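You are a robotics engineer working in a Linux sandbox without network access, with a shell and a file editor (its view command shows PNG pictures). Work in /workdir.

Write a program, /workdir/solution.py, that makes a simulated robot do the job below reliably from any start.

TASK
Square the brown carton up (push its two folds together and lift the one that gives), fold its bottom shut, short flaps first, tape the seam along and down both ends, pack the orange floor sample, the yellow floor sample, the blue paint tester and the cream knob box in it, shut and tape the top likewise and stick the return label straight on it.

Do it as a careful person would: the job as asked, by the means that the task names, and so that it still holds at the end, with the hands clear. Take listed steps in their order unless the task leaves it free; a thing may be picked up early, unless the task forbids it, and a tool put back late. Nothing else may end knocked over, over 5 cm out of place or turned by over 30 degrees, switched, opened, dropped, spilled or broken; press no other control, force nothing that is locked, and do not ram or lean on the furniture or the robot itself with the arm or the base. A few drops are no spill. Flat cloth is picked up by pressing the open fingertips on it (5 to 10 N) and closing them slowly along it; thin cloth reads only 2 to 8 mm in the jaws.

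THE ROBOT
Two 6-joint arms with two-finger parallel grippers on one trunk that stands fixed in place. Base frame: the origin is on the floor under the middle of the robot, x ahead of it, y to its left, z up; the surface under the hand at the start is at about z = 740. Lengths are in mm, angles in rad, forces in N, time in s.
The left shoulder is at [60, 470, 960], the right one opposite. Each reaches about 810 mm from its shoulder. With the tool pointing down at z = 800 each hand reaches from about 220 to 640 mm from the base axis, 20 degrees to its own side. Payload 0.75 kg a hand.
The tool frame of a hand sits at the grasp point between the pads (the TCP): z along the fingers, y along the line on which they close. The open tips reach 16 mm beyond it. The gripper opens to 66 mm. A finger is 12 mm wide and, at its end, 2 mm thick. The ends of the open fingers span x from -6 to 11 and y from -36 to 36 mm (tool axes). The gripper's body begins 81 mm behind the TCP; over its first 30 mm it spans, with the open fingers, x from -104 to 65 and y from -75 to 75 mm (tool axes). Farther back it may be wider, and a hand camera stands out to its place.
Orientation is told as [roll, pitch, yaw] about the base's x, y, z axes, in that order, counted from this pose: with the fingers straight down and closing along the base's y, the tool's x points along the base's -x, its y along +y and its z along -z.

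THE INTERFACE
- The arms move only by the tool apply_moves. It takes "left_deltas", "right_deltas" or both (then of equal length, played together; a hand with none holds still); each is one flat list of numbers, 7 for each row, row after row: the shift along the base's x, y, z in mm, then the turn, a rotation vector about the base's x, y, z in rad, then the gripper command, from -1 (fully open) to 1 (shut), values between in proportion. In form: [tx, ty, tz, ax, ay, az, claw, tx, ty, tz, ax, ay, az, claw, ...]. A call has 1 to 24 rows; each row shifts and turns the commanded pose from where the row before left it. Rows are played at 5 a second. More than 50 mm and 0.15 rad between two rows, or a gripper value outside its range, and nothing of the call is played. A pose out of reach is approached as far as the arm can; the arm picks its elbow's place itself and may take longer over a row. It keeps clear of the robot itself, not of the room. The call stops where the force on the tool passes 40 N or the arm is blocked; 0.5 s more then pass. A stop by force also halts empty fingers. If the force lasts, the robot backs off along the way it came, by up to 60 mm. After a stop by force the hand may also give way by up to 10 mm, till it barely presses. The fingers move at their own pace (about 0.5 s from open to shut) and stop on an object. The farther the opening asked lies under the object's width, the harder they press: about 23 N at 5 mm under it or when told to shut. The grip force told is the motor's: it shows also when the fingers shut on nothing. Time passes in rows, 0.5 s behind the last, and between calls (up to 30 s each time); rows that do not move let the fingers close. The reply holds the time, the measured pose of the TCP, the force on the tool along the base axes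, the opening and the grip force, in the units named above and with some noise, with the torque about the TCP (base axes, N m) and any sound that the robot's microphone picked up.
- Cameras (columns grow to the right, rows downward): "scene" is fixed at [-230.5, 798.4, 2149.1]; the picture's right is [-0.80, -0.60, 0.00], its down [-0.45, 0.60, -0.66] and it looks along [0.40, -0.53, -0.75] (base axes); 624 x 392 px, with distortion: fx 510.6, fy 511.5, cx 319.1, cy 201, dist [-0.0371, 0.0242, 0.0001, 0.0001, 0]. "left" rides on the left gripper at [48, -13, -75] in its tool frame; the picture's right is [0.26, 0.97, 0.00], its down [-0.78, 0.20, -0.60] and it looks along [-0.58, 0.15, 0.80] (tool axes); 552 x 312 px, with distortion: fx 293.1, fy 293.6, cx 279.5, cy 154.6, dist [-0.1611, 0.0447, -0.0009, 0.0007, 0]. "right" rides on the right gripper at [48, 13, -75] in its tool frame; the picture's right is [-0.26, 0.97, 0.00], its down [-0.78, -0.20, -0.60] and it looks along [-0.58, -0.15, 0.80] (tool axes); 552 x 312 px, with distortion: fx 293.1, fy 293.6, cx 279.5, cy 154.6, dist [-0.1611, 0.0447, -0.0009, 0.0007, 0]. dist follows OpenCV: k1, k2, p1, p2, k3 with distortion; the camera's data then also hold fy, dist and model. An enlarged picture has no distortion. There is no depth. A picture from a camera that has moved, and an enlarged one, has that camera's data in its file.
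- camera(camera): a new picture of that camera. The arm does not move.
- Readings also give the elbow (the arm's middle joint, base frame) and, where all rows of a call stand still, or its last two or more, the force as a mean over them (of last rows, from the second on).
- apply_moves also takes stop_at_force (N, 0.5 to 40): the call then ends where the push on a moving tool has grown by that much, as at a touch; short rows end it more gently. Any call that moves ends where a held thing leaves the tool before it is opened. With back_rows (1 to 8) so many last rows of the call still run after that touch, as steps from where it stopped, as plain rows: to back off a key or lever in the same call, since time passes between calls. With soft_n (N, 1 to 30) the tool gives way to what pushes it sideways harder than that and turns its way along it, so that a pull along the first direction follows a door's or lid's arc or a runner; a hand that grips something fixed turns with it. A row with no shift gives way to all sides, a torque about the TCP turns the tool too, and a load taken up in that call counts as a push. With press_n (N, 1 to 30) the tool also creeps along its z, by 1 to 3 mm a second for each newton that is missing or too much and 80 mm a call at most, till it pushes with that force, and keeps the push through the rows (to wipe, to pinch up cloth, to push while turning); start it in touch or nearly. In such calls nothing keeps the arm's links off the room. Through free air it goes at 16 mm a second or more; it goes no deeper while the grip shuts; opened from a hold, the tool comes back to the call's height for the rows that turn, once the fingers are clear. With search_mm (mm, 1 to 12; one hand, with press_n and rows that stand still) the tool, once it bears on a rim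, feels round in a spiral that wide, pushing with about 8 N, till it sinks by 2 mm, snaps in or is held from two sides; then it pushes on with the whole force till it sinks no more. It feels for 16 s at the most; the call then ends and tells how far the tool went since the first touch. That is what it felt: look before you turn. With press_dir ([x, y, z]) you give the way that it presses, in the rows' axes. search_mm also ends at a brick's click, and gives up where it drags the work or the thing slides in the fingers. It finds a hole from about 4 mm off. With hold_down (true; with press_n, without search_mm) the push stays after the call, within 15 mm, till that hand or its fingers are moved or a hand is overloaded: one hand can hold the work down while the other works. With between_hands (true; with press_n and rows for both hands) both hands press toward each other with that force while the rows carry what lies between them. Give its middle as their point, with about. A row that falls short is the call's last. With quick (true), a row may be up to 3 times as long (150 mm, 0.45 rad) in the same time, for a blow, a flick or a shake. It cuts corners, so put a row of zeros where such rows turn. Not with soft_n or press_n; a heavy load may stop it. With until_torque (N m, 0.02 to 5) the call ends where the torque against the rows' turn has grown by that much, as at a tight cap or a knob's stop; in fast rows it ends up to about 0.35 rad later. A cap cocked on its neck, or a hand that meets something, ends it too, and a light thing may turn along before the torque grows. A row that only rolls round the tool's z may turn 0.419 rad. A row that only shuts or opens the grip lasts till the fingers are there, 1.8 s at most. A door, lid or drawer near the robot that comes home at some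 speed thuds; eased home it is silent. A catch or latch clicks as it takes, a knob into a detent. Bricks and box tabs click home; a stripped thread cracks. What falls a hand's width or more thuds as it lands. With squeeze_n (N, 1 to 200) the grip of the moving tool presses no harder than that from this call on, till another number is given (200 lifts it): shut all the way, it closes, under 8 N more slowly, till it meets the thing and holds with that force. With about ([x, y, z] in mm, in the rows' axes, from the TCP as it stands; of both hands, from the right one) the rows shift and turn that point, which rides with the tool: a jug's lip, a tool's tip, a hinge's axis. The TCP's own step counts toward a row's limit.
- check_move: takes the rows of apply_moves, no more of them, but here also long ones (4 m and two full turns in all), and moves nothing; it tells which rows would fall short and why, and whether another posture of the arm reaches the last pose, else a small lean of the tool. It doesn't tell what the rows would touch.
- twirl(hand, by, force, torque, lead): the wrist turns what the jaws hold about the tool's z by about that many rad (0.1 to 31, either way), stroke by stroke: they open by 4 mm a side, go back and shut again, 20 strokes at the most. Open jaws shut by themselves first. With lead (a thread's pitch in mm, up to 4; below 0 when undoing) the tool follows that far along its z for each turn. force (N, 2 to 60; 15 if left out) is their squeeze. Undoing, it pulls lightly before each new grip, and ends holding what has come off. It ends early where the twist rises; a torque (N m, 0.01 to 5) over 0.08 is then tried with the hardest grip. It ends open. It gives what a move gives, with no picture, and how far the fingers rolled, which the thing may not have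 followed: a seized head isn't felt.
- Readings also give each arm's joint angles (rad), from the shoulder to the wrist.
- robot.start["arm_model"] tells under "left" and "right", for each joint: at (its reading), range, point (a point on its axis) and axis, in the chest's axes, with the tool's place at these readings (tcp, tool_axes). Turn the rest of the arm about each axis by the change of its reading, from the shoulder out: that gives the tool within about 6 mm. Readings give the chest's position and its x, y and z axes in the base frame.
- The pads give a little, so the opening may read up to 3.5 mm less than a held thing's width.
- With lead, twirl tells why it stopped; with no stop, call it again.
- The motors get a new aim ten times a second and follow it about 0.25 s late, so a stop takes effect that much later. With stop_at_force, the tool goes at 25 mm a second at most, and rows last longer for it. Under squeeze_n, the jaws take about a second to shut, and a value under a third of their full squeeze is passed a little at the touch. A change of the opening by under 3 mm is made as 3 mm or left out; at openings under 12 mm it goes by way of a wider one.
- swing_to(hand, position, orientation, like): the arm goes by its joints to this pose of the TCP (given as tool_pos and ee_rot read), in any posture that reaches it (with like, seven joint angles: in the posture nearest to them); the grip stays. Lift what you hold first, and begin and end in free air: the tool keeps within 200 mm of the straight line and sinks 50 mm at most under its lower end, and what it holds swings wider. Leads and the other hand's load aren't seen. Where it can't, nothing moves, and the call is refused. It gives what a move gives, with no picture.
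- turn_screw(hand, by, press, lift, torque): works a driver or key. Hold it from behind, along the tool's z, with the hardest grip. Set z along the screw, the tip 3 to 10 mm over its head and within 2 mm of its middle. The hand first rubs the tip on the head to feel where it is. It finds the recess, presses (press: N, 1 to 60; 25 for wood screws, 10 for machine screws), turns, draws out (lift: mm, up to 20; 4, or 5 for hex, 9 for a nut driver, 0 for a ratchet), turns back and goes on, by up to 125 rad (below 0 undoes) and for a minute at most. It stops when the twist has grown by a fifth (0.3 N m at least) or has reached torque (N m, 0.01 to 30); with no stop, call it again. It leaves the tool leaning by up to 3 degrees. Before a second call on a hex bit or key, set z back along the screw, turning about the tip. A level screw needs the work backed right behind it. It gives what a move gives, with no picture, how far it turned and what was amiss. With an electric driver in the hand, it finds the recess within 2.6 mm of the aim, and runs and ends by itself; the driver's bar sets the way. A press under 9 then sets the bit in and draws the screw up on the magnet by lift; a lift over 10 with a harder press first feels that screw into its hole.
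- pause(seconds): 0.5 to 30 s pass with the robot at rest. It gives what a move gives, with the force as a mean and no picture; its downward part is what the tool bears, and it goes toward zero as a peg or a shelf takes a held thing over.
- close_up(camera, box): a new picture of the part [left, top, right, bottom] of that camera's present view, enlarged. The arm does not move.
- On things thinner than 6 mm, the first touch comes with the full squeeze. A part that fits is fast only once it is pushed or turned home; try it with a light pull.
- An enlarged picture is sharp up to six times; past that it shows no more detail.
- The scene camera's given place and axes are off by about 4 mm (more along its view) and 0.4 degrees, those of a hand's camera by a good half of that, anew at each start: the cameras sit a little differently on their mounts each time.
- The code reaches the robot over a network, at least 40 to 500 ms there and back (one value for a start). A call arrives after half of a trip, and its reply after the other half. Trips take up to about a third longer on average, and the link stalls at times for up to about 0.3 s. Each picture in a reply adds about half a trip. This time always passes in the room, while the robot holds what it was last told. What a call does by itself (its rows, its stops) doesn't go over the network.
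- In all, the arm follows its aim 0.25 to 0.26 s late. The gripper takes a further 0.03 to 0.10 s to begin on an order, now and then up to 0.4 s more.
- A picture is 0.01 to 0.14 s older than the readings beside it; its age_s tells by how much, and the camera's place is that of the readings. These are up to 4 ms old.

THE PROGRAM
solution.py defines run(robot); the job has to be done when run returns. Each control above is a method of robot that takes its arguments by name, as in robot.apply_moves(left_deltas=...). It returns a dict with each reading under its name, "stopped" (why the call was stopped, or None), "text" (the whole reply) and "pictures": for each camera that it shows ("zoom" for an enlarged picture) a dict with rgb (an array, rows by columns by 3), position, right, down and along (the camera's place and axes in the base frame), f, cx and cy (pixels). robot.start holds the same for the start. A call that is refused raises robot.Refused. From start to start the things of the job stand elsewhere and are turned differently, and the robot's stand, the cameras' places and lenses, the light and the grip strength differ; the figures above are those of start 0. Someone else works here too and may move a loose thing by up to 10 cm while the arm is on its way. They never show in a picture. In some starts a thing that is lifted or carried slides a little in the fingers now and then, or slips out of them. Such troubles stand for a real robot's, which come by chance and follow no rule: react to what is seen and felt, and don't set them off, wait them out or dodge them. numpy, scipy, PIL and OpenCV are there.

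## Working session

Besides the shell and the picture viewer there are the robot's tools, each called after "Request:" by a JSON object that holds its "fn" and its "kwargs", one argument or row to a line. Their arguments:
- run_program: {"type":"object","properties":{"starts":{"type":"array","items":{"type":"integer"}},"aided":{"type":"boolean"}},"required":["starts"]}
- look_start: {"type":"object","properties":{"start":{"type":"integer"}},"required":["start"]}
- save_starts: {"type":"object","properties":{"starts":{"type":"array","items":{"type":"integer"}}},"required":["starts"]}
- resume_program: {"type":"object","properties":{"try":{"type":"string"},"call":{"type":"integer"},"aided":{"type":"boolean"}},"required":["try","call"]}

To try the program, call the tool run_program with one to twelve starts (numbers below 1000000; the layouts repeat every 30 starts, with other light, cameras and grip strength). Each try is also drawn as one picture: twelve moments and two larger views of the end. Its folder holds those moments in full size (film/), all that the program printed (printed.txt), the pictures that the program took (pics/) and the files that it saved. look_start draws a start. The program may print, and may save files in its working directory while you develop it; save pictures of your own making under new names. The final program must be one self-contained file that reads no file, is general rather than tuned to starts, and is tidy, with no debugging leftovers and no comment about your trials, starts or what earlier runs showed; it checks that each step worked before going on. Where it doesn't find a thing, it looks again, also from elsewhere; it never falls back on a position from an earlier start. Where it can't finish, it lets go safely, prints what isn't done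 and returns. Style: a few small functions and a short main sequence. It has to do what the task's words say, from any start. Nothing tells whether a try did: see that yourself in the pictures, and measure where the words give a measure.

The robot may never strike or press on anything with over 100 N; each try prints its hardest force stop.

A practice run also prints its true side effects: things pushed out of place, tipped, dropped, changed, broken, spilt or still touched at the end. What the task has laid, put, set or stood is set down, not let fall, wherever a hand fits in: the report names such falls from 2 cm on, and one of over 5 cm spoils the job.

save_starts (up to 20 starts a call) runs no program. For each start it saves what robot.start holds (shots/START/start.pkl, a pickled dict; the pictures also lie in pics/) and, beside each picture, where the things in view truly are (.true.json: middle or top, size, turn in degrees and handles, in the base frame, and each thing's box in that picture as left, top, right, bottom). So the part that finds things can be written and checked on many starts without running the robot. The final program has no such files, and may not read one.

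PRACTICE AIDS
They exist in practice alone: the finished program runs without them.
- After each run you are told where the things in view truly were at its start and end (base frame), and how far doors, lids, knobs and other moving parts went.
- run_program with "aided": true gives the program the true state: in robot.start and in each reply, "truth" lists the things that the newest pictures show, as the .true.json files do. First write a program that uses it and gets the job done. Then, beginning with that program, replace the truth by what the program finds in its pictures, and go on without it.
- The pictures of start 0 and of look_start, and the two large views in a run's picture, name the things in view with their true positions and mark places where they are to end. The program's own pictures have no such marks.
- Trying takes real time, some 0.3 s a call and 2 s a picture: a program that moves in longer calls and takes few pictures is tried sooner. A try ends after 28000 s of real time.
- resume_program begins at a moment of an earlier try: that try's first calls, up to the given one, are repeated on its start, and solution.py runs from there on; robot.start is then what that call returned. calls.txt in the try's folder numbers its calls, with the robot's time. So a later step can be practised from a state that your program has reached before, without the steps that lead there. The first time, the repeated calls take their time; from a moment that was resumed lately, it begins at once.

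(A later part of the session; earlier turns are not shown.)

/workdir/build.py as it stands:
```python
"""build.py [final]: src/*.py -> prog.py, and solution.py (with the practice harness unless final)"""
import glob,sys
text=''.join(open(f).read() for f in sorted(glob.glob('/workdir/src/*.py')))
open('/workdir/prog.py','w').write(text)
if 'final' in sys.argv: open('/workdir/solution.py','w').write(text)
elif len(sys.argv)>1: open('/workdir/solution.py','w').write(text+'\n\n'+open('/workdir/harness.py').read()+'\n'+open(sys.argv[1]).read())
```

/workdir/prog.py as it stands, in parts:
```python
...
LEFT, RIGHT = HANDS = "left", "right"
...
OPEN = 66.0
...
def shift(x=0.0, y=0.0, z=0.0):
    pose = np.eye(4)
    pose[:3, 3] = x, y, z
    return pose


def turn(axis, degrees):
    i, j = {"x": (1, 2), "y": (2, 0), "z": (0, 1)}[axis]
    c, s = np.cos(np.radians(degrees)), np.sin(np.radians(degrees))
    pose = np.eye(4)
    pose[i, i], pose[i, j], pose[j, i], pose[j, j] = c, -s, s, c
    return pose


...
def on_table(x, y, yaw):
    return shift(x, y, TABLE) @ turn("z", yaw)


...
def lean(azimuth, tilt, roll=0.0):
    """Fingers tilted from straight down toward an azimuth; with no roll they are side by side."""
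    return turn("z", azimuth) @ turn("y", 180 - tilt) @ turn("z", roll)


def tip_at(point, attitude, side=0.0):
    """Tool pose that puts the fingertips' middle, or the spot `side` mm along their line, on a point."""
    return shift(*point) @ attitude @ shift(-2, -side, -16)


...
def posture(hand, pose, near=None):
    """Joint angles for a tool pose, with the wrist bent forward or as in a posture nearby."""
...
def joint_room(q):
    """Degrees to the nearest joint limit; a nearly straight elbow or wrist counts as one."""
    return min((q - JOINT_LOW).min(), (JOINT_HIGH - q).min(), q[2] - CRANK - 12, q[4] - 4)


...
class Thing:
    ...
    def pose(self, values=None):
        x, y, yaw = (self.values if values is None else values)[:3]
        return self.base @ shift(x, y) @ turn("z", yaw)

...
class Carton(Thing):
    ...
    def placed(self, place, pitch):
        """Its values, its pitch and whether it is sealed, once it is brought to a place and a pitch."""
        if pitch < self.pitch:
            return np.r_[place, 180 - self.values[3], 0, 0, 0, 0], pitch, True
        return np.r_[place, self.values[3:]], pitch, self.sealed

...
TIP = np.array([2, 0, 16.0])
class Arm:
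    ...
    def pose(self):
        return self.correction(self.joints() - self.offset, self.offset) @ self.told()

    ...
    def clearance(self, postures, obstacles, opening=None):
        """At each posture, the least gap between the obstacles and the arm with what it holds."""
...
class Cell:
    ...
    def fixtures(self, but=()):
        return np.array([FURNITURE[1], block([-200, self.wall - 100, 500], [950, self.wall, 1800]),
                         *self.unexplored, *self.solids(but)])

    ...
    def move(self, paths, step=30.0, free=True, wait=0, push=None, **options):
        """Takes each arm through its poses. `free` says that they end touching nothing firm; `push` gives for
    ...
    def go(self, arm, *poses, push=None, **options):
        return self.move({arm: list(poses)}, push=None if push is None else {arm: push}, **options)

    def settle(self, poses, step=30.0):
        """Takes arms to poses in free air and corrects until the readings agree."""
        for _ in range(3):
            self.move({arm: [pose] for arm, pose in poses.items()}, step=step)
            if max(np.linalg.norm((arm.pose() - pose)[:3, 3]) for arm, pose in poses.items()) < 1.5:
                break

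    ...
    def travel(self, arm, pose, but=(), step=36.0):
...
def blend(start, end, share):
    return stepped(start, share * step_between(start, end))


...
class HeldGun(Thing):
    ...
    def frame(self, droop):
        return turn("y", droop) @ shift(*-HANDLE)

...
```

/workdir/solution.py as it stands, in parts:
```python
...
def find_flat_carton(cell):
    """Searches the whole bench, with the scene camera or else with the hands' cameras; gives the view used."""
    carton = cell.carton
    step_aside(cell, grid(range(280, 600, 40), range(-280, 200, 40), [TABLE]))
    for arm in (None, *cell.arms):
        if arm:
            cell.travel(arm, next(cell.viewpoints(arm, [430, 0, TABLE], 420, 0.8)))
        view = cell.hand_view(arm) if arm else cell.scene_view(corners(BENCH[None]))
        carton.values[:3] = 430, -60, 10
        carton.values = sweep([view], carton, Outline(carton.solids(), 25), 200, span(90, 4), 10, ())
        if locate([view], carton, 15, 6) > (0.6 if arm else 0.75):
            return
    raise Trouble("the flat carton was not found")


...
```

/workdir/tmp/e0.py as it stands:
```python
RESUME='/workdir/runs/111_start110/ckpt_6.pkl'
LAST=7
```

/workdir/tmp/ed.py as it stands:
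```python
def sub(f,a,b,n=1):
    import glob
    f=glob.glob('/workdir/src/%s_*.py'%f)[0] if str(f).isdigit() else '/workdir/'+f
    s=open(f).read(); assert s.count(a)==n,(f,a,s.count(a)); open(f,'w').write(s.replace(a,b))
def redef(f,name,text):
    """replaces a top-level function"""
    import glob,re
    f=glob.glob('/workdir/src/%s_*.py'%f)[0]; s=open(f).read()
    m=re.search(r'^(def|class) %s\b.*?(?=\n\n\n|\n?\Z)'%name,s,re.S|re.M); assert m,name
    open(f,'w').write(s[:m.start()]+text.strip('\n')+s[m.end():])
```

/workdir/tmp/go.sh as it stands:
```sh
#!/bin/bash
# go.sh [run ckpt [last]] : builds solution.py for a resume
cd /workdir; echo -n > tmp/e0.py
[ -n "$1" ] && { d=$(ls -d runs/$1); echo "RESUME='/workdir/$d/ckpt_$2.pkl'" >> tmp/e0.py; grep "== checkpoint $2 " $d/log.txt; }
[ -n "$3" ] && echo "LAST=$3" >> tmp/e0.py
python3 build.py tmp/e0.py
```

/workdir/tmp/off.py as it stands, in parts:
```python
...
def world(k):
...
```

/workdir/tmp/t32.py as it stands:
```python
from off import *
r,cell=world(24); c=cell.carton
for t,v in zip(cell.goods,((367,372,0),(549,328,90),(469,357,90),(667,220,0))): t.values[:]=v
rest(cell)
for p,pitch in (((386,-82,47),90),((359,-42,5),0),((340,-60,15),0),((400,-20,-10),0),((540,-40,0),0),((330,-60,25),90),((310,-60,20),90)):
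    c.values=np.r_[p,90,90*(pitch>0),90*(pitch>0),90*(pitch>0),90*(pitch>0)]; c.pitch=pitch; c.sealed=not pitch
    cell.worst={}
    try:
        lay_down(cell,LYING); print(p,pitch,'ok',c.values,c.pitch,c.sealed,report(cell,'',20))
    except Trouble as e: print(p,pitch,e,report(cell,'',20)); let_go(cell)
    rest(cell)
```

```bash
cd /workdir; cat runs/113_start110/log.txt | cut -c1-250; tail -22 runs/113_start110/trace.txt | cut -c1-230
```

```text
302/713 lay_down   l err[-2. -2.  6.] w66 r err[ 1. -1. -1.] w66 | [364. -42. 905.] -85.0/180 bbf:90 btf:2 fbf:90 ftf:1 lbf:93 lw:92 rbf:93
313/735 watch_carton fit 0.91 [360. -41.   5.  89.   0.   0.   0.   0.] | [364. -42. 905.] -85.0/180 bbf:90 btf:2 fbf:90 ftf:1 lbf:93 lw:92 rbf:93
319/763   ~ left hand out of reach, approached as far as the arm can: row 1 (row 1: joint 6 at its end (1 is at the shoulder); short by 13.0 mm and 0.157 rad) ['settle:682', 'play:660']
320/764   ~ left hand out of reach, approached as far as the arm can: row 1 (row 1: joint 6 at its end (1 is at the shoulder); short by 12.0 mm and 0.122 rad) ['settle:682', 'play:660']
321/765   ~ left hand out of reach, approached as far as the arm can: row 1 (row 1: joint 6 at its end (1 is at the shoulder); short by 12.0 mm and 0.14 rad) ['lay_down:1111', 'play:660']
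322/766   ~ left hand out of reach, approached as far as the arm can: row 1 (row 1: joint 6 at its end (1 is at the shoulder); short by 15.0 mm and 0.14 rad) ['lay_down:1111', 'play:660']
323/767   ~ left hand out of reach, approached as far as the arm can: row 1 (row 1: joint 6 at its end (1 is at the shoulder); short by 10.0 mm and 0.052 rad) ['lay_down:1111', 'play:660']
324/768   ~ left hand out of reach, approached as far as the arm can: row 1 (row 1: joint 6 at its end (1 is at the shoulder); short by 6.0 mm and 0.035 rad) ['lay_down:1111', 'play:660']
325/768   ~ left hand out of reach, approached as far as the arm can: row 1 (row 1: joint 6 at its end (1 is at the shoulder); short by 4.0 mm and 0.035 rad) ['lay_down:1112', 'play:660']
326/769   ~ left hand out of reach, approached as far as the arm can: row 1 (row 1: joint 6 at its end (1 is at the shoulder); short by 6.0 mm and 0.017 rad) ['lay_down:1112', 'play:660']
327/770   ~ left hand out of reach, approached as far as the arm can: row 1 (row 1: joint 6 at its end (1 is at the shoulder); short by 4.0 mm and 0.035 rad) ['lay_down:1112', 'play:660']
328/772   ~ left hand out of reach, approached as far as the arm can: row 7 (row 7: the arm can't take that pose from this posture; short by 8.0 mm and 0.017 rad) ['lay_down:1112', 'play:660']
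331/780   ~ left hand out of reach, approached as far as the arm can: row 12 (row 12: joint 6 at its end (1 is at the shoulder); short by 13.0 mm and 0.14 rad) ['lay_down:1116', 'play:660']
332/780 lay_down   l err[ -1.  -0. -25.] w66 r err[ 7. -4. -5.] w66 | [425. -43. 905.] -90.0/180 bbf:90 btf:1 fbf:90 ftf:1 lbf:92 lw:92 rbf:92
333/781   ~ left hand out of reach, approached as far as the arm can: row 1 (row 1: joint 6 at its end (1 is at the shoulder); short by 43.0 mm and 0.14 rad) ['travel:723', 'play:660']
333/781 watch_carton TROUBLE a move was stopped (out of reach)
333/781 STOP in turn it over Trouble('a move was stopped (out of reach)') 
342/797 let_go
301 ['tip:1871', 'lay_down:1116'] l err[-2. -2.  6.] w65.7 F[-1. -1. -5.] q[-53.  -1. 113. -17.  23. -36.] r err[ 1. -1. -1.] w65.7 F[-0.  1. -4.] q[ 36.  -8. 122.  46.  33. -10.] | [364. -42. 905.] -85.0/180 bbf:90 btf:2 fbf:90 f
303 ['look:880', 'travel:723'] l err[ 0. -1.  3.] w65.7 F[ 4. -2.  0.] q[-31.  -8. 116. -54.  55.  -5.] | [364. -42. 905.] -85.0/180 bbf:90 btf:2 fbf:90 ftf:1 lbf:93 lw:92 rbf:93
305 ['look:880', 'travel:723'] r err[0. 1. 2.] w65.7 F[ 1.  0. -3.] q[ 36. -18. 118.  13.  58. -29.] | [364. -42. 905.] -85.0/180 bbf:90 btf:2 fbf:90 ftf:1 lbf:93 lw:92 rbf:93
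308 ['look:880', 'travel:723'] l err[-0. -2. -0.] w65.7 F[-3.  6. -5.] q[-66.   9.  79.  21.  83.  25.] | [364. -42. 905.] -85.0/180 bbf:90 btf:2 fbf:90 ftf:1 lbf:93 lw:92 rbf:93
311 ['look:880', 'travel:723'] r err[ 1. -0. -1.] w65.7 F[4. 2. 0.] q[  39.  -21.  122.  -10.   31. -120.] | [364. -42. 905.] -85.0/180 bbf:90 btf:2 fbf:90 ftf:1 lbf:93 lw:92 rbf:93
315 ['lay_down:1109', 'travel:723'] l err[-0.  5.  1.] w65.7 F[ 2. -6. -2.] q[ -69.    0.  129.   99.   19. -148.] | [364. -42. 905.] -85.0/180 bbf:90 btf:1 fbf:90 ftf:1 lbf:93 lw:92 rbf:93
317 ['lay_down:1109', 'travel:723'] r err[-0. -2. -0.] w65.7 F[0. 1. 1.] q[ 48. -12. 143. 116.   9. -85.] | [364. -42. 905.] -85.0/180 bbf:90 btf:1 fbf:90 ftf:1 lbf:93 lw:92 rbf:93
318 ['lay_down:1110', 'settle:682'] l err[-5. -0.  6.] w65.7 F[-2.  4.  1.] q[ -63.    9.  128.  133.   17. -175.] r err[-1. -0.  0.] w65.7 F[-3. -2.  1.] q[  42.    2.  140.  142.   22. -117.] | [364. -42. 905.] -85.0/180 bbf:90 
319 ['lay_down:1110', 'settle:682'] l err[-5. -0.  6.] w65.7 F[-1.  3.  1.] q[ -63.    9.  127.  133.   17. -175.] r err[0. 0. 0.] w65.7 F[-3. -4.  2.] q[  42.    2.  140.  142.   22. -117.] | [364. -42. 905.] -85.0/180 bbf:90 btf
320 ['lay_down:1110', 'settle:682'] l err[-4. -0.  6.] w65.7 F[-2.  5.  0.] q[ -63.    9.  127.  132.   17. -175.] r err[-0.  0. -1.] w65.7 F[ 0. -1. -1.] q[  43.    3.  140.  143.   22. -117.] | [364. -42. 905.] -85.0/180 bbf:90 
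324 ['tip:1871', 'lay_down:1111'] l err[-1.  5.  4.] w65.7 F[-2.  6.  1.] q[ -63.   11.  125.  129.   17. -175.] r err[ 1. -1. -0.] w65.7 F[-2. -3.  2.] q[  45.    4.  138.  147.   20. -119.] | [364. -41. 905.] -85.0/180 bbf:90 bt
329 ['tip:1871', 'lay_down:1112'] l err[-0. -3.  6.] w65.9 F[-0.  6.  8.] q[ -41.   23.  100.  121.  -22. -162.] r err[ 6. -2.  5.] w65.9 F[-1. -6.  8.] q[ 31.  15. 112.  69.  25. -35.] | [477. -42. 913.] -88.0/162 bbf:90 btf:1 fb
330 ['tip:1871', 'lay_down:1114'] l err[ 2. -3. 11.] w65.9 F[1. 7. 9.] q[ -40.   23.  100.  120.  -22. -161.] r err[ 8. -2. 10.] w65.9 F[-4. -9. 12.] q[ 31.  16. 112.  71.  25. -36.] | [479. -42. 913.] -88.0/161 bbf:90 btf:1 fbf:9
331 ['tip:1871', 'lay_down:1116'] l err[ -1.  -0. -25.] w65.7 F[ 0. -1. -3.] q[ -38.   15.   98.  137.  -30. -175.] r err[ 7. -4. -5.] w65.7 F[ 1.  0. -4.] q[ 28.   6. 106.  46.  36. -12.] | [425. -43. 905.] -90.0/180 bbf:90 btf:1
333 ['look:880', 'travel:723'] l err[0. 0. 0.] w65.7 F[ 1. -2. -3.] q[ -38.   15.   98.  136.  -30. -175.] | [425. -43. 905.] -90.0/180 bbf:90 btf:1 fbf:90 ftf:1 lbf:92 lw:92 rbf:92
335 ['let_go:1763'] l err[0. 0. 1.] w65.7 F[ 2. -2. -2.] q[ -38.   15.   98.  135.  -31. -166.] | [425. -43. 905.] -90.0/180 bbf:90 btf:1 fbf:90 ftf:1 lbf:92 lw:92 rbf:92
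336 ['let_go:1764', 'grip:689'] l err[0. 0. 2.] w65.7 F[ 1. -2. -2.] q[ -38.   15.   98.  135.  -31. -166.] | [425. -43. 905.] -90.0/180 bbf:90 btf:1 fbf:90 ftf:1 lbf:92 lw:92 rbf:92
337 ['let_go:1763'] r err[-3.  5.  3.] w65.7 F[4. 2. 0.] q[ 29.   6. 106.  48.  36. -12.] | [425. -43. 905.] -90.0/180 bbf:90 btf:1 fbf:90 ftf:1 lbf:92 lw:92 rbf:92
338 ['let_go:1764', 'grip:689'] r err[-3.  5.  3.] w65.7 F[ 4.  2. -0.] q[ 29.   6. 106.  48.  36. -12.] | [425. -43. 905.] -90.0/180 bbf:90 btf:1 fbf:90 ftf:1 lbf:92 lw:92 rbf:92
340 ['rest:768', 'travel:723'] l err[ 2.  0. 19.] w65.7 F[ 3. -1.  3.] q[-22. -34. 117.   7.  77. -21.] | [425. -43. 905.] -90.0/180 bbf:90 btf:1 fbf:90 ftf:1 lbf:92 lw:92 rbf:92
341 ['rest:770', 'travel:723'] r err[-8.  4. 14.] w65.7 F[2. 1. 1.] q[ 23. -36. 118.  -6.  77.  23.] | [425. -43. 905.] -90.0/180 bbf:90 btf:1 fbf:90 ftf:1 lbf:92 lw:92 rbf:92
342 ['rest:770', 'travel:723'] l err[ 1. -1. -2.] w65.7 F[0. 0. 4.] q[-23. -33. 120.   8.  76. -23.] | [425. -43. 905.] -90.0/180 bbf:90 btf:1 fbf:90 ftf:1 lbf:92 lw:92 rbf:92
```

```bash
cd /workdir/tmp; python3 - <<'EOF'
from ed import *
redef(6,'lay_down','''def squeezing(arm, frame, off=0, back=0):
    """A fingertip on the carton's short wall, where a frame's y axis meets it."""
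    return frame @ shift(0, arm.side * (113 + off), back) @ tip_at([0, 0, 0], lean(-90 * arm.side, 42, -90 * arm.side), 33 * arm.side)


def between_hands(cell, way):
    """Squeezes the carton by its short walls, takes it through some frames and lets go."""
    first, *_, last = way = [way[0], way[0], *way]
    for arm in cell.arms:
        arm.opening, arm.contact = OPEN, TIP + [0, 33 * arm.side, 0]
        cell.travel(arm, squeezing(arm, first, 20, 60))
    cell.settle({arm: squeezing(arm, first, 14) for arm in cell.arms}, step=20)
    cell.move({arm: [squeezing(arm, first)] for arm in cell.arms}, step=4, free=False)
    cell.move({arm: [squeezing(arm, frame) for frame in way] for arm in cell.arms}, step=10, free=False,
              push={arm: [-7 * arm.side * frame[:3, 1] for frame in way] for arm in cell.arms})
    cell.move({arm: [shift(z=-5) @ squeezing(arm, last)] for arm in cell.arms}, step=3, free=False)
    cell.move({arm: [shift(z=z) @ squeezing(arm, last, off) for off, z in ((5, 0), (20, 0), (20, 90))] for arm in cell.arms},
              push={arm: [0, 0, 0] for arm in cell.arms}, step=15)
    for arm in cell.arms:
        arm.contact = TIP


def lay_down(cell, place):
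    """Rolls the standing carton away over its far edge, open end toward the robot; one that lies is slid to the place."""
    carton, shares = cell.carton, np.linspace(0, 1, 10)
    start, end = carton.pose(), on_table(*place)

    def rolled(share, pitch):
        edge = blend(start @ shift(83), end @ shift(-131), min(share / 0.55, 1))
        return (edge @ shift(z=np.interp(share, (0, 0.1, 0.55, 0.75), (0, 13, 13, 0))) @ turn("y", 90 * share)
                @ shift(-143, 0, 119) @ turn("y", np.interp(share, (0, 0.35), (pitch, -25)) - 90 * share))

    for pitch in (-50, -42, -34, -26):
        if joint_room(posture(LEFT, squeezing(cell.left, rolled(0, pitch), 20, 60))) > 5:
            break
    between_hands(cell, [rolled(share, pitch) if carton.pitch else blend(start, end, share) @ shift(0, 0, 100) for share in shares])
    carton.values, carton.pitch, carton.sealed = carton.placed(place, 0)
''')
EOF
cd ..; python3 build.py; cd tmp; cat > t33.py <<'EOF'
from off import *
r,cell=world(24); c=cell.carton
for z in (100,):
  for pitch in (-25,-15,-8,0,8,15,25):
    s='z%d p%d'%(z,pitch)
    for p in ((335,-60,15),(360,-42,5),(400,-20,-10),(467,-40,0),(540,-40,0)):
        F=on_table(*p)@shift(0,0,z)@turn('y',pitch); s+=' |'
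        for arm in cell.arms:
            qs=[posture(arm.hand,P) for P in (squeezing(arm,F,20,60),squeezing(arm,F),shift(z=90)@squeezing(arm,F,20))]
            s+=' %3.0f/%3.0f'%(min(map(joint_room,qs)),arm.clearance(qs,cell.fixtures([c,*cell.goods]),OPEN).min())
    print(s)
EOF
timeout 100 python3 t33.py;  timeout 300 python3 t32.py
```

```text
z100 p-25 |  -6/ 76  29/ 93 |  -0/105  20/ 92 |  22/118   1/ 92 |  15/115  21/ 86 |  23/111  26/ 74
z100 p-15 |  -2/ 92  35/ 94 |   9/121  26/ 93 |  31/117  11/ 93 |  26/114  30/ 87 |  22/110  29/ 79
z100 p-8 |   3/ 98  41/ 95 |  17/120  32/ 94 |  35/116  18/ 93 |  30/113  37/ 86 |  19/109  26/ 81
z100 p0 |  11/104  44/ 96 |  26/119  40/ 95 |  32/114  27/ 94 |  27/112  33/ 85 |  14/107  22/ 81
z100 p8 |  20/109  40/ 97 |  34/117  41/ 96 |  28/112  35/ 95 |  23/110  29/ 82 |   7/106  17/ 79
z100 p15 |  27/113  36/ 94 |  37/116  38/ 97 |  24/111  40/ 96 |  19/109  26/ 80 | -12/104  11/ 76
z100 p25 |  37/117  31/ 84 |  32/114  32/ 89 |  18/108  35/ 88 |  11/107  19/ 69 | -12/103 -12/ 57
(386, -82, 47) 90 ok [467 -40   0  90   0   0   0   0] 0 True 
(359, -42, 5) 0 ok [467 -40   0  90   0   0   0   0] 0 True 
(340, -60, 15) 0 ok [467 -40   0  90   0   0   0   0] 0 True 
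(400, -20, -10) 0 ok [467 -40   0  90   0   0   0   0] 0 True 
(540, -40, 0) 0 ok [467 -40   0  90   0   0   0   0] 0 True 
(330, -60, 25) 90 ok [467 -40   0  90   0   0   0   0] 0 True 
(310, -60, 20) 90 ok [467 -40   0  90   0   0   0   0] 0 True 
```

```bash
cd /workdir; tmp/go.sh 111_start110 6 7; cat >> solution.py <<'EOF'
_lay, _between, COUNT = lay_down, between_hands, [0]
def between_hands(cell, way):
    _between(cell, way[:3] if COUNT[0] == 1 else way)
def lay_down(cell, place):
    COUNT[0] += 1
    if COUNT[0] == 2:
        _lay(cell, (362, -42, 4)); cell.carton.values[:3] = place
    else: _lay(cell, place)
EOF
```

```text
291/684 == checkpoint 6 after shut and tape the bottom 
```

Request:
{"fn": "resume_program", "kwargs": {
  "try": "111_start110",
  "call": 291,
  "aided": true
}}

```text
start 110: the program ran to its end; ended at 938 s after 92 calls; force stops 1, the hardest at 43 N; side effects: none; picture: runs/114_start110/film.png
truly, at the start (base frame, mm): brown carton middle [428.0, 70.0, 742.0], turned -90.0 degrees; orange floor sample middle [304.0, 298.0, 750.0], turned 29.0 degrees; brown carton inside top [383.0, 70.0, 823.0], turned -90.0 degrees; yellow floor sample middle [416.0, 275.0, 750.0], turned -92.0 degrees; blue paint tester middle [637.0, 248.0, 760.0], turned 18.0 degrees; cream knob box middle [484.0, 366.0, 759.0], turned -83.0 degrees; return label middle [648.0, -200.0, 815.0], turned -90.0 degrees; brown carton back bottom flap middle [337.0, -90.0, 751.0], turned to 0.0 degrees (shut 90.0, open 0.0); brown carton front bottom flap middle [337.0, 70.0, 742.0], turned to 0.0 degrees (shut 90.0, open 0.0); brown carton left bottom flap middle [341.0, 100.0, 748.0], turned to 0.0 degrees (shut 90.0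, open 0.0); brown carton right bottom flap middle [341.0, -120.0, 745.0], turned to -0.0 degrees (shut 90.0, open 0.0); brown carton back wall middle [428.0, -90.0, 751.0], turned to 178.0 degrees (shut 90.0, open 0.0); brown carton left wall middle [428.0, 100.0, 748.0], turned to 2.0 degrees (shut 90.0, open 0.0); brown carton right wall middle [428.0, -120.0, 745.0], turned to 2.0 degrees (shut 90.0, open 0.0); brown carton left top flap middle [515.0, 100.0, 748.0], turned to 0.0 degrees (shut 90.0, open 0.0); brown carton back top flap middle [519.0, -90.0, 751.0], turned to 0.0 degrees (shut 90.0, open 0.0)
truly, at the end (base frame, mm): brown carton middle [375.0, -41.0, 905.0], turned -87.0 degrees; orange floor sample middle [595.0, 372.0, 750.0], turned 0.0 degrees; yellow floor sample middle [372.0, 356.0, 750.0], turned 180.0 degrees; blue paint tester middle [637.0, 248.0, 760.0], turned 18.0 degrees; cream knob box middle [484.0, 366.0, 759.0], turned -83.0 degrees; return label middle [648.0, -200.0, 815.0], turned -90.0 degrees; brown carton right top flap middle [293.0, -154.0, 824.0], turned to -0.5 degrees (shut 90.0, open 0.0); brown carton right wall middle [380.0, -150.0, 823.0], turned to 91.9 degrees (shut 90.0, open 0.0); red tape gun middle [449.0, -316.0, 769.0], turned 4.0 degrees; brown carton front top flap middle [284.0, -45.0, 904.0], turned to 1.4 degrees (shut 90.0, open 0.0); brown carton left top flap middle [283.0, 69.0, 823.0], turned to 1.4 degrees (shut 90.0, open 0.0); brown carton left wall middle [370.0, 74.0, 824.0], turned to 91.9 degrees (shut 90.0, open 0.0); brown carton front bottom flap middle [426.0, -39.0, 865.0], turned to 90.3 degrees (shut 90.0, open 0.0)
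truly, parts that move: brown carton back bottom flap turns from 90 (shut) to 0 (open) degrees: 0 at the start, 0 to 90.4 on the way, 90.2 at the end; brown carton front bottom flap turns from 90 (shut) to 0 (open) degrees: 0 at the start, 0 to 90.4 on the way, 90.3 at the end; brown carton left bottom flap turns from 90 (shut) to 0 (open) degrees: 0 at the start, 0 to 94.8 on the way, 93 at the end; brown carton right bottom flap turns from 90 (shut) to 0 (open) degrees: -0 at the start, -0 to 94.7 on the way, 93 at the end; brown carton back wall turns from 90 (shut) to 0 (open) degrees: 178 at the start, 88.1 to 178 on the way, 88.1 at the end; brown carton left wall turns from 90 (shut) to 0 (open) degrees: 2 at the start, 2 to 92 on the way, 91.9 at the end; brown carton right wall turns from 90 (shut) to 0 (open) degrees: 2 at the start, 2 to 91.9 on the way, 91.9 at the end; brown carton left top flap turns from 90 (shut) to 0 (open) degrees: 0 at the start, -0.1 to 1.4 on the way, 1.4 at the end
Not yet done, lay down: it did not take
Not yet done, lay down: it did not take
Not yet done, lay down: a move was stopped (stopped in row 1 (right hand): the force on the tool passed its limit at 43 N (the readings are from after the stop); the commanded pose is now the measured one)
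STOP in turn it over 'lay down' failed each time
```

```bash
cd /workdir; cat runs/114_start110/log.txt | cut -c1-220
```

```text
301/707 lay_down   l err[-1. -3.  5.] w66 r err[ 3. -2. -1.] w66 | [ 228. -122.  871.] -63.0/90 bbf:90 btf:2 fbf:90 lbf:94 lw:92 rbf:94
312/730 watch_carton fit 0.53 [467. -40.   0.  89.   0.   0.   0.   0.] | [ 228. -122.  871.] -63.0/90 bbf:90 btf:1 fbf:90 ftf:2 lbf:94 lw:92 rbf:94
325/775 watch_carton fit 0.82 [297. -83.  27.  91.  90.  96.  90.  95.] | [ 228. -122.  871.] -63.0/90 bbf:90 btf:1 fbf:90 ftf:2 lbf:94 lw:92 rbf:94
336/820 lay_down   l err[-0. -1. -2.] w66 r err[ 1. -2. -5.] w66 | [374. -41. 905.] -87.0/180 bbf:90 btf:1 fbf:90 ftf:1 lbf:93 ltf:1 lw:92 rbf:93
347/841 watch_carton fit 0.89 [371. -41.   3.  89.   0.   0.   0.   0.] | [374. -41. 905.] -87.0/180 bbf:90 btf:1 fbf:90 ftf:1 lbf:93 ltf:1 lw:92 rbf:93
353/868 !! stopped in row 1 (right hand): the force on the tool passed its limit at 43 N (the readings are from after the stop); the commanded pose is now the me ['settle:682', 'play:660']
353/868 lay_down TROUBLE a move was stopped (stopped in row 1 (right hand): the force on the tool passed its limit at 43 N (the readings are from after the stop); the commanded pose is now the measured one)
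362/885 let_go
373/908 watch_carton fit 0.87 [372. -40.   3.  89.   0.   0.   0.   0.] | [375. -41. 905.] -87.0/180 bbf:90 btf:1 fbf:90 ftf:1 lbf:93 ltf:1 lw:92 rbf:93
373/908 STOP in turn it over Trouble("'lay down' failed each time") 
383/938 let_go
```

```bash
cd /workdir; grep -E "^(34[4-9]|35[0-9]|36[0-2]) " runs/114_start110/trace.txt | cut -c1-210; ls runs/114_start110/
```

```text
345 ['look:880', 'travel:723'] r err[ 0. -0. -1.] w65.7 F[4. 2. 1.] q[  39.  -21.  123.  -13.   31. -118.] | [374. -41. 905.] -87.0/180 bbf:90 btf:1 fbf:90 ftf:1 lbf:93 ltf:1 lw:92 rbf:93
349 ['between_hands:1099', 'travel:723'] l err[-2.  4.  0.] w65.7 F[ 0. -1.  4.] q[-41.  15. 105. -47.  40. -14.] | [374. -41. 905.] -87.0/180 bbf:90 btf:1 fbf:90 ftf:1 lbf:93 ltf:1 lw:92 rbf:93
351 ['between_hands:1099', 'travel:723'] r err[-1. -1. -2.] w65.7 F[-4. -2.  1.] q[ 29.  12. 110.  50.  52.  -4.] | [374. -41. 905.] -87.0/180 bbf:90 btf:1 fbf:90 ftf:1 lbf:93 ltf:1 lw:92 rbf:93
352 ['between_hands:1100', 'settle:682'] l err[ 5. -4. 19.] w65.9 F[-4.  8. 19.] q[-41.  21. 107. -61.  34.   4.] r err[ 5.  2. 19.] w65.9 F[-6. -9. 22.] q[ 29.  17. 114.  61.  45. -18.] | [376. -41. 905.] -87.
353 ['between_hands:1100', 'settle:682'] l err[0. 0. 0.] w65.9 F[-2.  2.  2.] q[-41.  21. 107. -62.  34.   4.] r err[0. 0. 0.] w65.9 F[-2. -2.  3.] q[ 29.  16. 114.  61.  45. -18.] | [376. -41. 905.] -87.0/180 
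354 ['tip:1877', 'let_go:1769'] l err[ 0. -0.  0.] w65.9 F[-1.  2.  3.] q[-41.  21. 107. -62.  34.   4.] | [376. -41. 905.] -87.0/180 bbf:90 btf:1 fbf:90 ftf:1 lbf:93 ltf:1 lw:92 rbf:93
355 ['let_go:1770', 'grip:689'] l err[0. 0. 0.] w65.7 F[-2.  1.  2.] q[-41.  21. 107. -62.  34.   4.] | [376. -41. 905.] -87.0/180 bbf:90 btf:1 fbf:90 ftf:1 lbf:93 ltf:1 lw:92 rbf:93
356 ['tip:1877', 'let_go:1772'] l err[-0.  0. -6.] w65.7 F[-0. -1. -4.] q[-41.  16. 104. -52.  38.  -8.] | [375. -41. 905.] -87.0/180 bbf:90 btf:1 fbf:90 ftf:1 lbf:93 ltf:1 lw:92 rbf:93
357 ['tip:1877', 'let_go:1769'] r err[ 0. -0. -0.] w65.7 F[-3. -2.  2.] q[ 29.  16. 114.  61.  45. -18.] | [375. -41. 905.] -87.0/180 bbf:90 btf:1 fbf:90 ftf:1 lbf:93 ltf:1 lw:92 rbf:93
358 ['let_go:1770', 'grip:689'] r err[0. 0. 0.] w65.7 F[-2. -2.  1.] q[ 29.  16. 114.  61.  45. -18.] | [375. -41. 905.] -87.0/180 bbf:90 btf:1 fbf:90 ftf:1 lbf:93 ltf:1 lw:92 rbf:93
359 ['tip:1877', 'let_go:1772'] r err[ 0.  0. -5.] w65.7 F[ 2.  1. -4.] q[ 29.  12. 110.  54.  49.  -8.] | [375. -41. 905.] -87.0/180 bbf:90 btf:1 fbf:90 ftf:1 lbf:93 ltf:1 lw:92 rbf:93
360 ['rest:768', 'travel:723'] l err[ 3. -1. 12.] w65.7 F[ 4. -2.  3.] q[-22. -34. 117.   7.  77. -21.] | [375. -41. 905.] -87.0/180 bbf:90 btf:1 fbf:90 ftf:1 lbf:93 ltf:1 lw:92 rbf:93
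361 ['rest:770', 'travel:723'] r err[ 1. -0.  7.] w65.7 F[4. 2. 3.] q[ 22. -34. 118.  -7.  76.  22.] | [375. -41. 905.] -87.0/180 bbf:90 btf:1 fbf:90 ftf:1 lbf:93 ltf:1 lw:92 rbf:93
362 ['rest:770', 'travel:723'] l err[-1.  0.  0.] w65.7 F[ 2. -1.  2.] q[-22. -34. 120.   8.  76. -23.] | [375. -41. 905.] -87.0/180 bbf:90 btf:1 fbf:90 ftf:1 lbf:93 ltf:1 lw:92 rbf:93
301_lay_down_scene.jpg
305_Carton.pkl
312_Carton.pkl
318_Carton.pkl
325_Carton.pkl
336_lay_down_scene.jpg
340_Carton.pkl
347_Carton.pkl
366_Carton.pkl
373_Carton.pkl
374_stop_scene.jpg
calls.txt
film
film.png
log.txt
pics
printed.txt
solution.py
trace.txt
```

View /workdir/runs/114_start110/film.png

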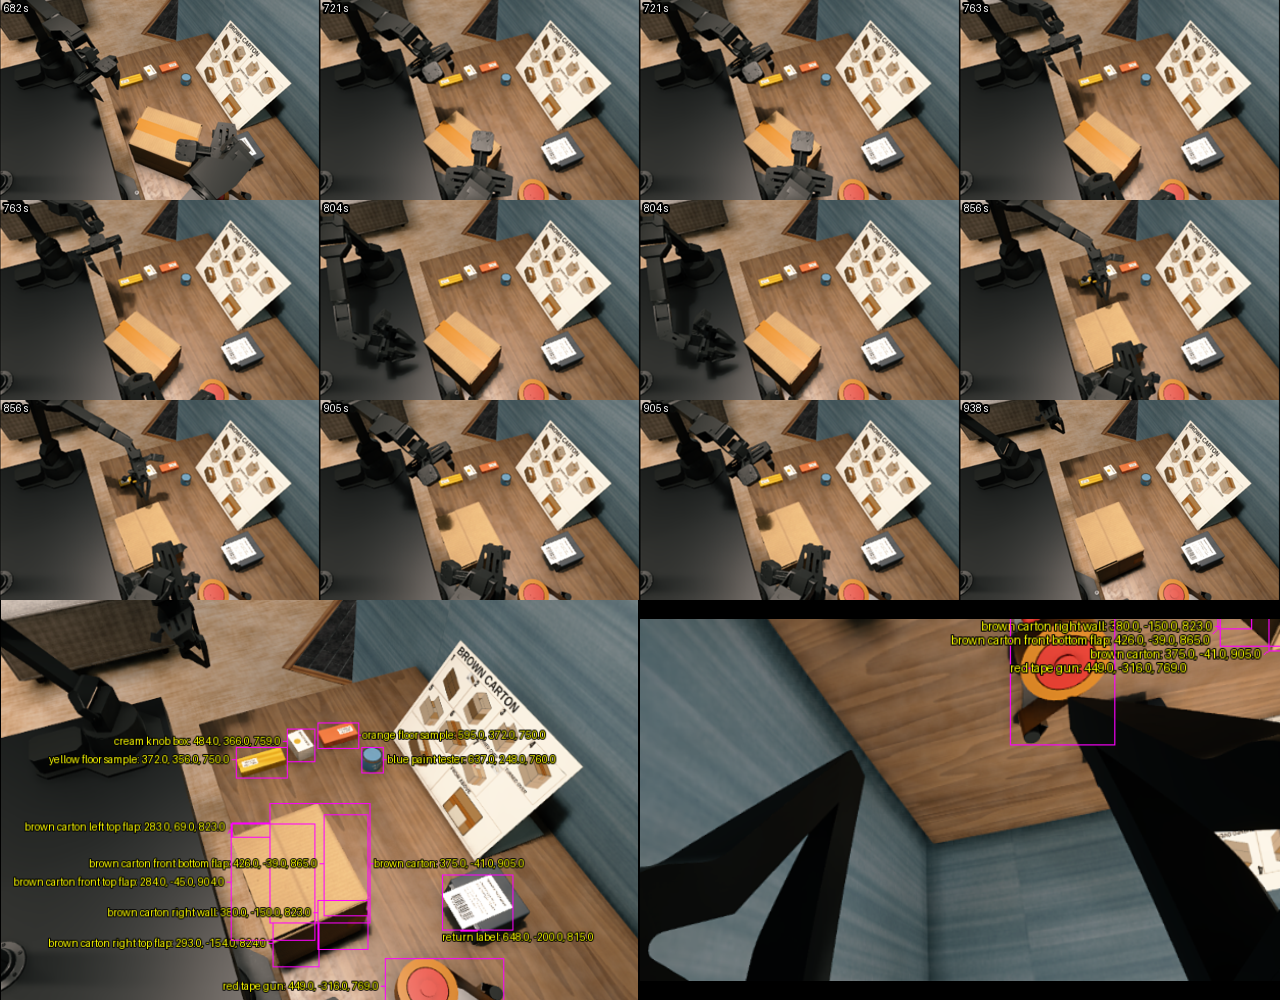

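```bash
cd /workdir/tmp; python3 - <<'EOF'
from ed import *
sub(6,'''    between_hands(cell, [rolled(share, pitch) if carton.pitch else blend(start, end, share) @ shift(0, 0, 100) for share in shares])
''','''    between_hands(cell, [rolled(share, pitch) for share in np.linspace(0, 1, 10)] if carton.pitch else
                  [pose @ shift(-12, 0, 143 + lift) for pose, lift in ((start, 0), (start, 25), (end, 25), (end, 0))])
''')
sub(6,'''    carton, shares = cell.carton, np.linspace(0, 1, 10)
''','''    carton = cell.carton
''')
sub(6,'one that lies is slid to the place','one that lies is carried to the place')
sub(6,'''"""A fingertip on the carton's short wall, where a frame's y axis meets it."""''','''"""The lower fingertip on the carton's short wall, where a frame's y axis meets it; the upper one overhangs."""''')
EOF
cd ..; python3 build.py; cd tmp; sed -i 's/for z in (100,)/for z in (143,168)/; s/for pitch in (-25,-15,-8,0,8,15,25)/for pitch in (-8,0,8)/' t33.py; timeout 100 python3 t33.py;  timeout 300 python3 t32.py; cd ..;  tmp/go.sh 111_start110 6 7; cat >> solution.py <<'EOF'
_lay = lay_down
def lay_down(cell, place, first=[1]):
    if first and first.pop():
        _lay(cell, (362, -42, 4)); cell.carton.values[:3] = place
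    else: _lay(cell, place)
EOF
```

```text
z143 p-8 |   9/124  45/ 95 |  21/123  36/ 94 |  40/118  22/ 93 |  34/115  41/ 97 |  22/110  30/100
z143 p0 |  16/123  49/ 95 |  30/121  44/ 95 |  36/116  31/ 93 |  30/113  38/ 98 |  17/108  25/101
z143 p8 |  24/122  43/ 96 |  38/120  46/ 96 |  32/114  39/ 94 |  26/112  33/ 99 |   3/106  20/102
z168 p-8 |  13/125  48/ 94 |  24/124  39/ 93 |  42/119  25/ 92 |  36/116  43/ 97 |  23/111  31/100
z168 p0 |  19/125  48/ 95 |  32/123  47/ 94 |  38/117  33/ 93 |  32/114  40/ 98 |  15/108  27/101
z168 p8 |  26/124  40/ 96 |  40/121  49/ 95 |  34/115  42/ 94 |  28/112  35/ 99 | -12/105  21/102
(386, -82, 47) 90 ok [467 -40   0  90   0   0   0   0] 0 True 
(359, -42, 5) 0 ok [467 -40   0  90   0   0   0   0] 0 True 
(340, -60, 15) 0 ok [467 -40   0  90   0   0   0   0] 0 True 
(400, -20, -10) 0 ok [467 -40   0  90   0   0   0   0] 0 True 
(540, -40, 0) 0 ok [467 -40   0  90   0   0   0   0] 0 True 
(330, -60, 25) 90 ok [467 -40   0  90   0   0   0   0] 0 True 
(310, -60, 20) 90 ok [467 -40   0  90   0   0   0   0] 0 True 
291/684 == checkpoint 6 after shut and tape the bottom 
```

Request:
{"fn": "resume_program", "kwargs": {
  "try": "111_start110",
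  "call": 291,
  "aided": true
}}

```text
start 110: the program ran to its end; ended at 825 s after 55 calls; force stops 0; side effects: none; picture: runs/115_start110/film.png
truly, at the start (base frame, mm): brown carton middle [428.0, 70.0, 742.0], turned -90.0 degrees; orange floor sample middle [304.0, 298.0, 750.0], turned 29.0 degrees; brown carton inside top [383.0, 70.0, 823.0], turned -90.0 degrees; yellow floor sample middle [416.0, 275.0, 750.0], turned -92.0 degrees; blue paint tester middle [637.0, 248.0, 760.0], turned 18.0 degrees; cream knob box middle [484.0, 366.0, 759.0], turned -83.0 degrees; return label middle [648.0, -200.0, 815.0], turned -90.0 degrees; brown carton back bottom flap middle [337.0, -90.0, 751.0], turned to 0.0 degrees (shut 90.0, open 0.0); brown carton front bottom flap middle [337.0, 70.0, 742.0], turned to 0.0 degrees (shut 90.0, open 0.0); brown carton left bottom flap middle [341.0, 100.0, 748.0], turned to 0.0 degrees (shut 90.0, open 0.0); brown carton right bottom flap middle [341.0, -120.0, 745.0], turned to -0.0 degrees (shut 90.0, open 0.0); brown carton back wall middle [428.0, -90.0, 751.0], turned to 178.0 degrees (shut 90.0, open 0.0); brown carton left wall middle [428.0, 100.0, 748.0], turned to 2.0 degrees (shut 90.0, open 0.0); brown carton right wall middle [428.0, -120.0, 745.0], turned to 2.0 degrees (shut 90.0, open 0.0); brown carton left top flap middle [515.0, 100.0, 748.0], turned to 0.0 degrees (shut 90.0, open 0.0); brown carton back top flap middle [519.0, -90.0, 751.0], turned to 0.0 degrees (shut 90.0, open 0.0)
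truly, at the end (base frame, mm): brown carton middle [471.0, 49.0, 792.0], turned -89.0 degrees; orange floor sample middle [595.0, 372.0, 750.0], turned 0.0 degrees; brown carton inside top [389.0, 48.0, 748.0], turned -89.0 degrees; yellow floor sample middle [372.0, 356.0, 750.0], turned 180.0 degrees; blue paint tester middle [637.0, 248.0, 760.0], turned 18.0 degrees; cream knob box middle [484.0, 366.0, 759.0], turned -83.0 degrees; return label middle [648.0, -200.0, 815.0], turned -90.0 degrees; brown carton left top flap middle [387.0, 163.0, 880.0], turned to -0.6 degrees (shut 90.0, open 0.0); brown carton right top flap middle [392.0, -62.0, 880.0], turned to -1.0 degrees (shut 90.0, open 0.0); brown carton back top flap middle [308.0, 51.0, 884.0], turned to 1.2 degrees (shut 90.0, open 0.0); brown carton left wall middle [386.0, 162.0, 792.0], turned to 91.9 degrees (shut 90.0, open 0.0); brown carton right wall middle [391.0, -62.0, 792.0], turned to 91.9 degrees (shut 90.0, open 0.0); brown carton back wall middle [307.0, 51.0, 792.0], turned to 88.1 degrees (shut 90.0, open 0.0); brown carton front top flap middle [470.0, 49.0, 884.0], turned to 1.3 degrees (shut 90.0, open 0.0); brown carton left bottom flap middle [386.0, 121.0, 746.0], turned to 91.2 degrees (shut 90.0, open 0.0); brown carton right bottom flap middle [392.0, -21.0, 746.0], turned to 91.0 degrees (shut 90.0, open 0.0)
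truly, parts that move: brown carton back bottom flap turns from 90 (shut) to 0 (open) degrees: 0 at the start, 0 to 90.4 on the way, 90.2 at the end; brown carton front bottom flap turns from 90 (shut) to 0 (open) degrees: 0 at the start, 0 to 90.4 on the way, 90.3 at the end; brown carton left bottom flap turns from 90 (shut) to 0 (open) degrees: 0 at the start, 0 to 94.8 on the way, 91.2 at the end; brown carton right bottom flap turns from 90 (shut) to 0 (open) degrees: -0 at the start, -0 to 94.7 on the way, 91 at the end; brown carton back wall turns from 90 (shut) to 0 (open) degrees: 178 at the start, 88.1 to 178 on the way, 88.1 at the end; brown carton left wall turns from 90 (shut) to 0 (open) degrees: 2 at the start, 2 to 91.9 on the way, 91.9 at the end; brown carton right wall turns from 90 (shut) to 0 (open) degrees: 2 at the start, 2 to 91.9 on the way, 91.9 at the end; brown carton left top flap turns from 90 (shut) to 0 (open) degrees: 0 at the start, -12.7 to 0 on the way, -0.6 at the end
Not yet done, lay down: it did not take
done
```

```bash
cd /workdir; cat runs/115_start110/log.txt | cut -c1-220
```

```text
301/712 lay_down   l err[-1. -1.  4.] w66 r err[ 3. -2. -2.] w66 | [365. -42. 905.] -86.0/180 bbf:90 btf:2 fbf:90 ftf:1 lbf:93 lw:92 rbf:93
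312/734 watch_carton fit 0.91 [361. -41.   4.  89.   0.   0.   0.   0.] | [365. -42. 905.] -86.0/180 bbf:90 btf:2 fbf:90 ftf:1 lbf:93 lw:92 rbf:93
323/771 lay_down   l err[ 1.  0. -9.] w66 r err[ 1.  1. -7.] w66 | [472. -39. 905.] -90.0/180 bbf:90 btf:1 fbf:90 ftf:1 lbf:93 lw:92 rbf:93
327/778 watch_carton fit 0.93 [468. -39.  -1.  89.   0.   0.   0.   0.] | [472. -39. 905.] -90.0/180 bbf:90 btf:1 fbf:90 ftf:1 lbf:93 lw:92 rbf:93
341/812 stand_up   l err[ 1. -3. -0.] w44 r err[-1.  3. -8.] w44 | [471.  49. 792.] -89.0/90 bbf:90 btf:1 fbf:90 ftf:1 lbf:91 lw:92 rbf:91 rtf:-1
345/820 watch_carton fit 0.97 [385.  49.   1.  88.   2.  -3.   2.  -1.] | [471.  49. 792.] -89.0/90 bbf:90 btf:1 fbf:90 ftf:1 lbf:91 lw:92 rbf:91 rtf:-1
346/825 == checkpoint 7 after turn it over 
```

```bash
cd /workdir; python3 build.py final; python3 -m pyflakes solution.py 2>&1 | head; tail -5 solution.py
```

```text
python3.13: No module named pyflakes
            step(cell)
        except Exception as trouble:
            print(f"Stopped: {trouble}. Not done:", ", ".join(name for name, _ in STEPS[number:]))
            let_go(cell)
            return
```

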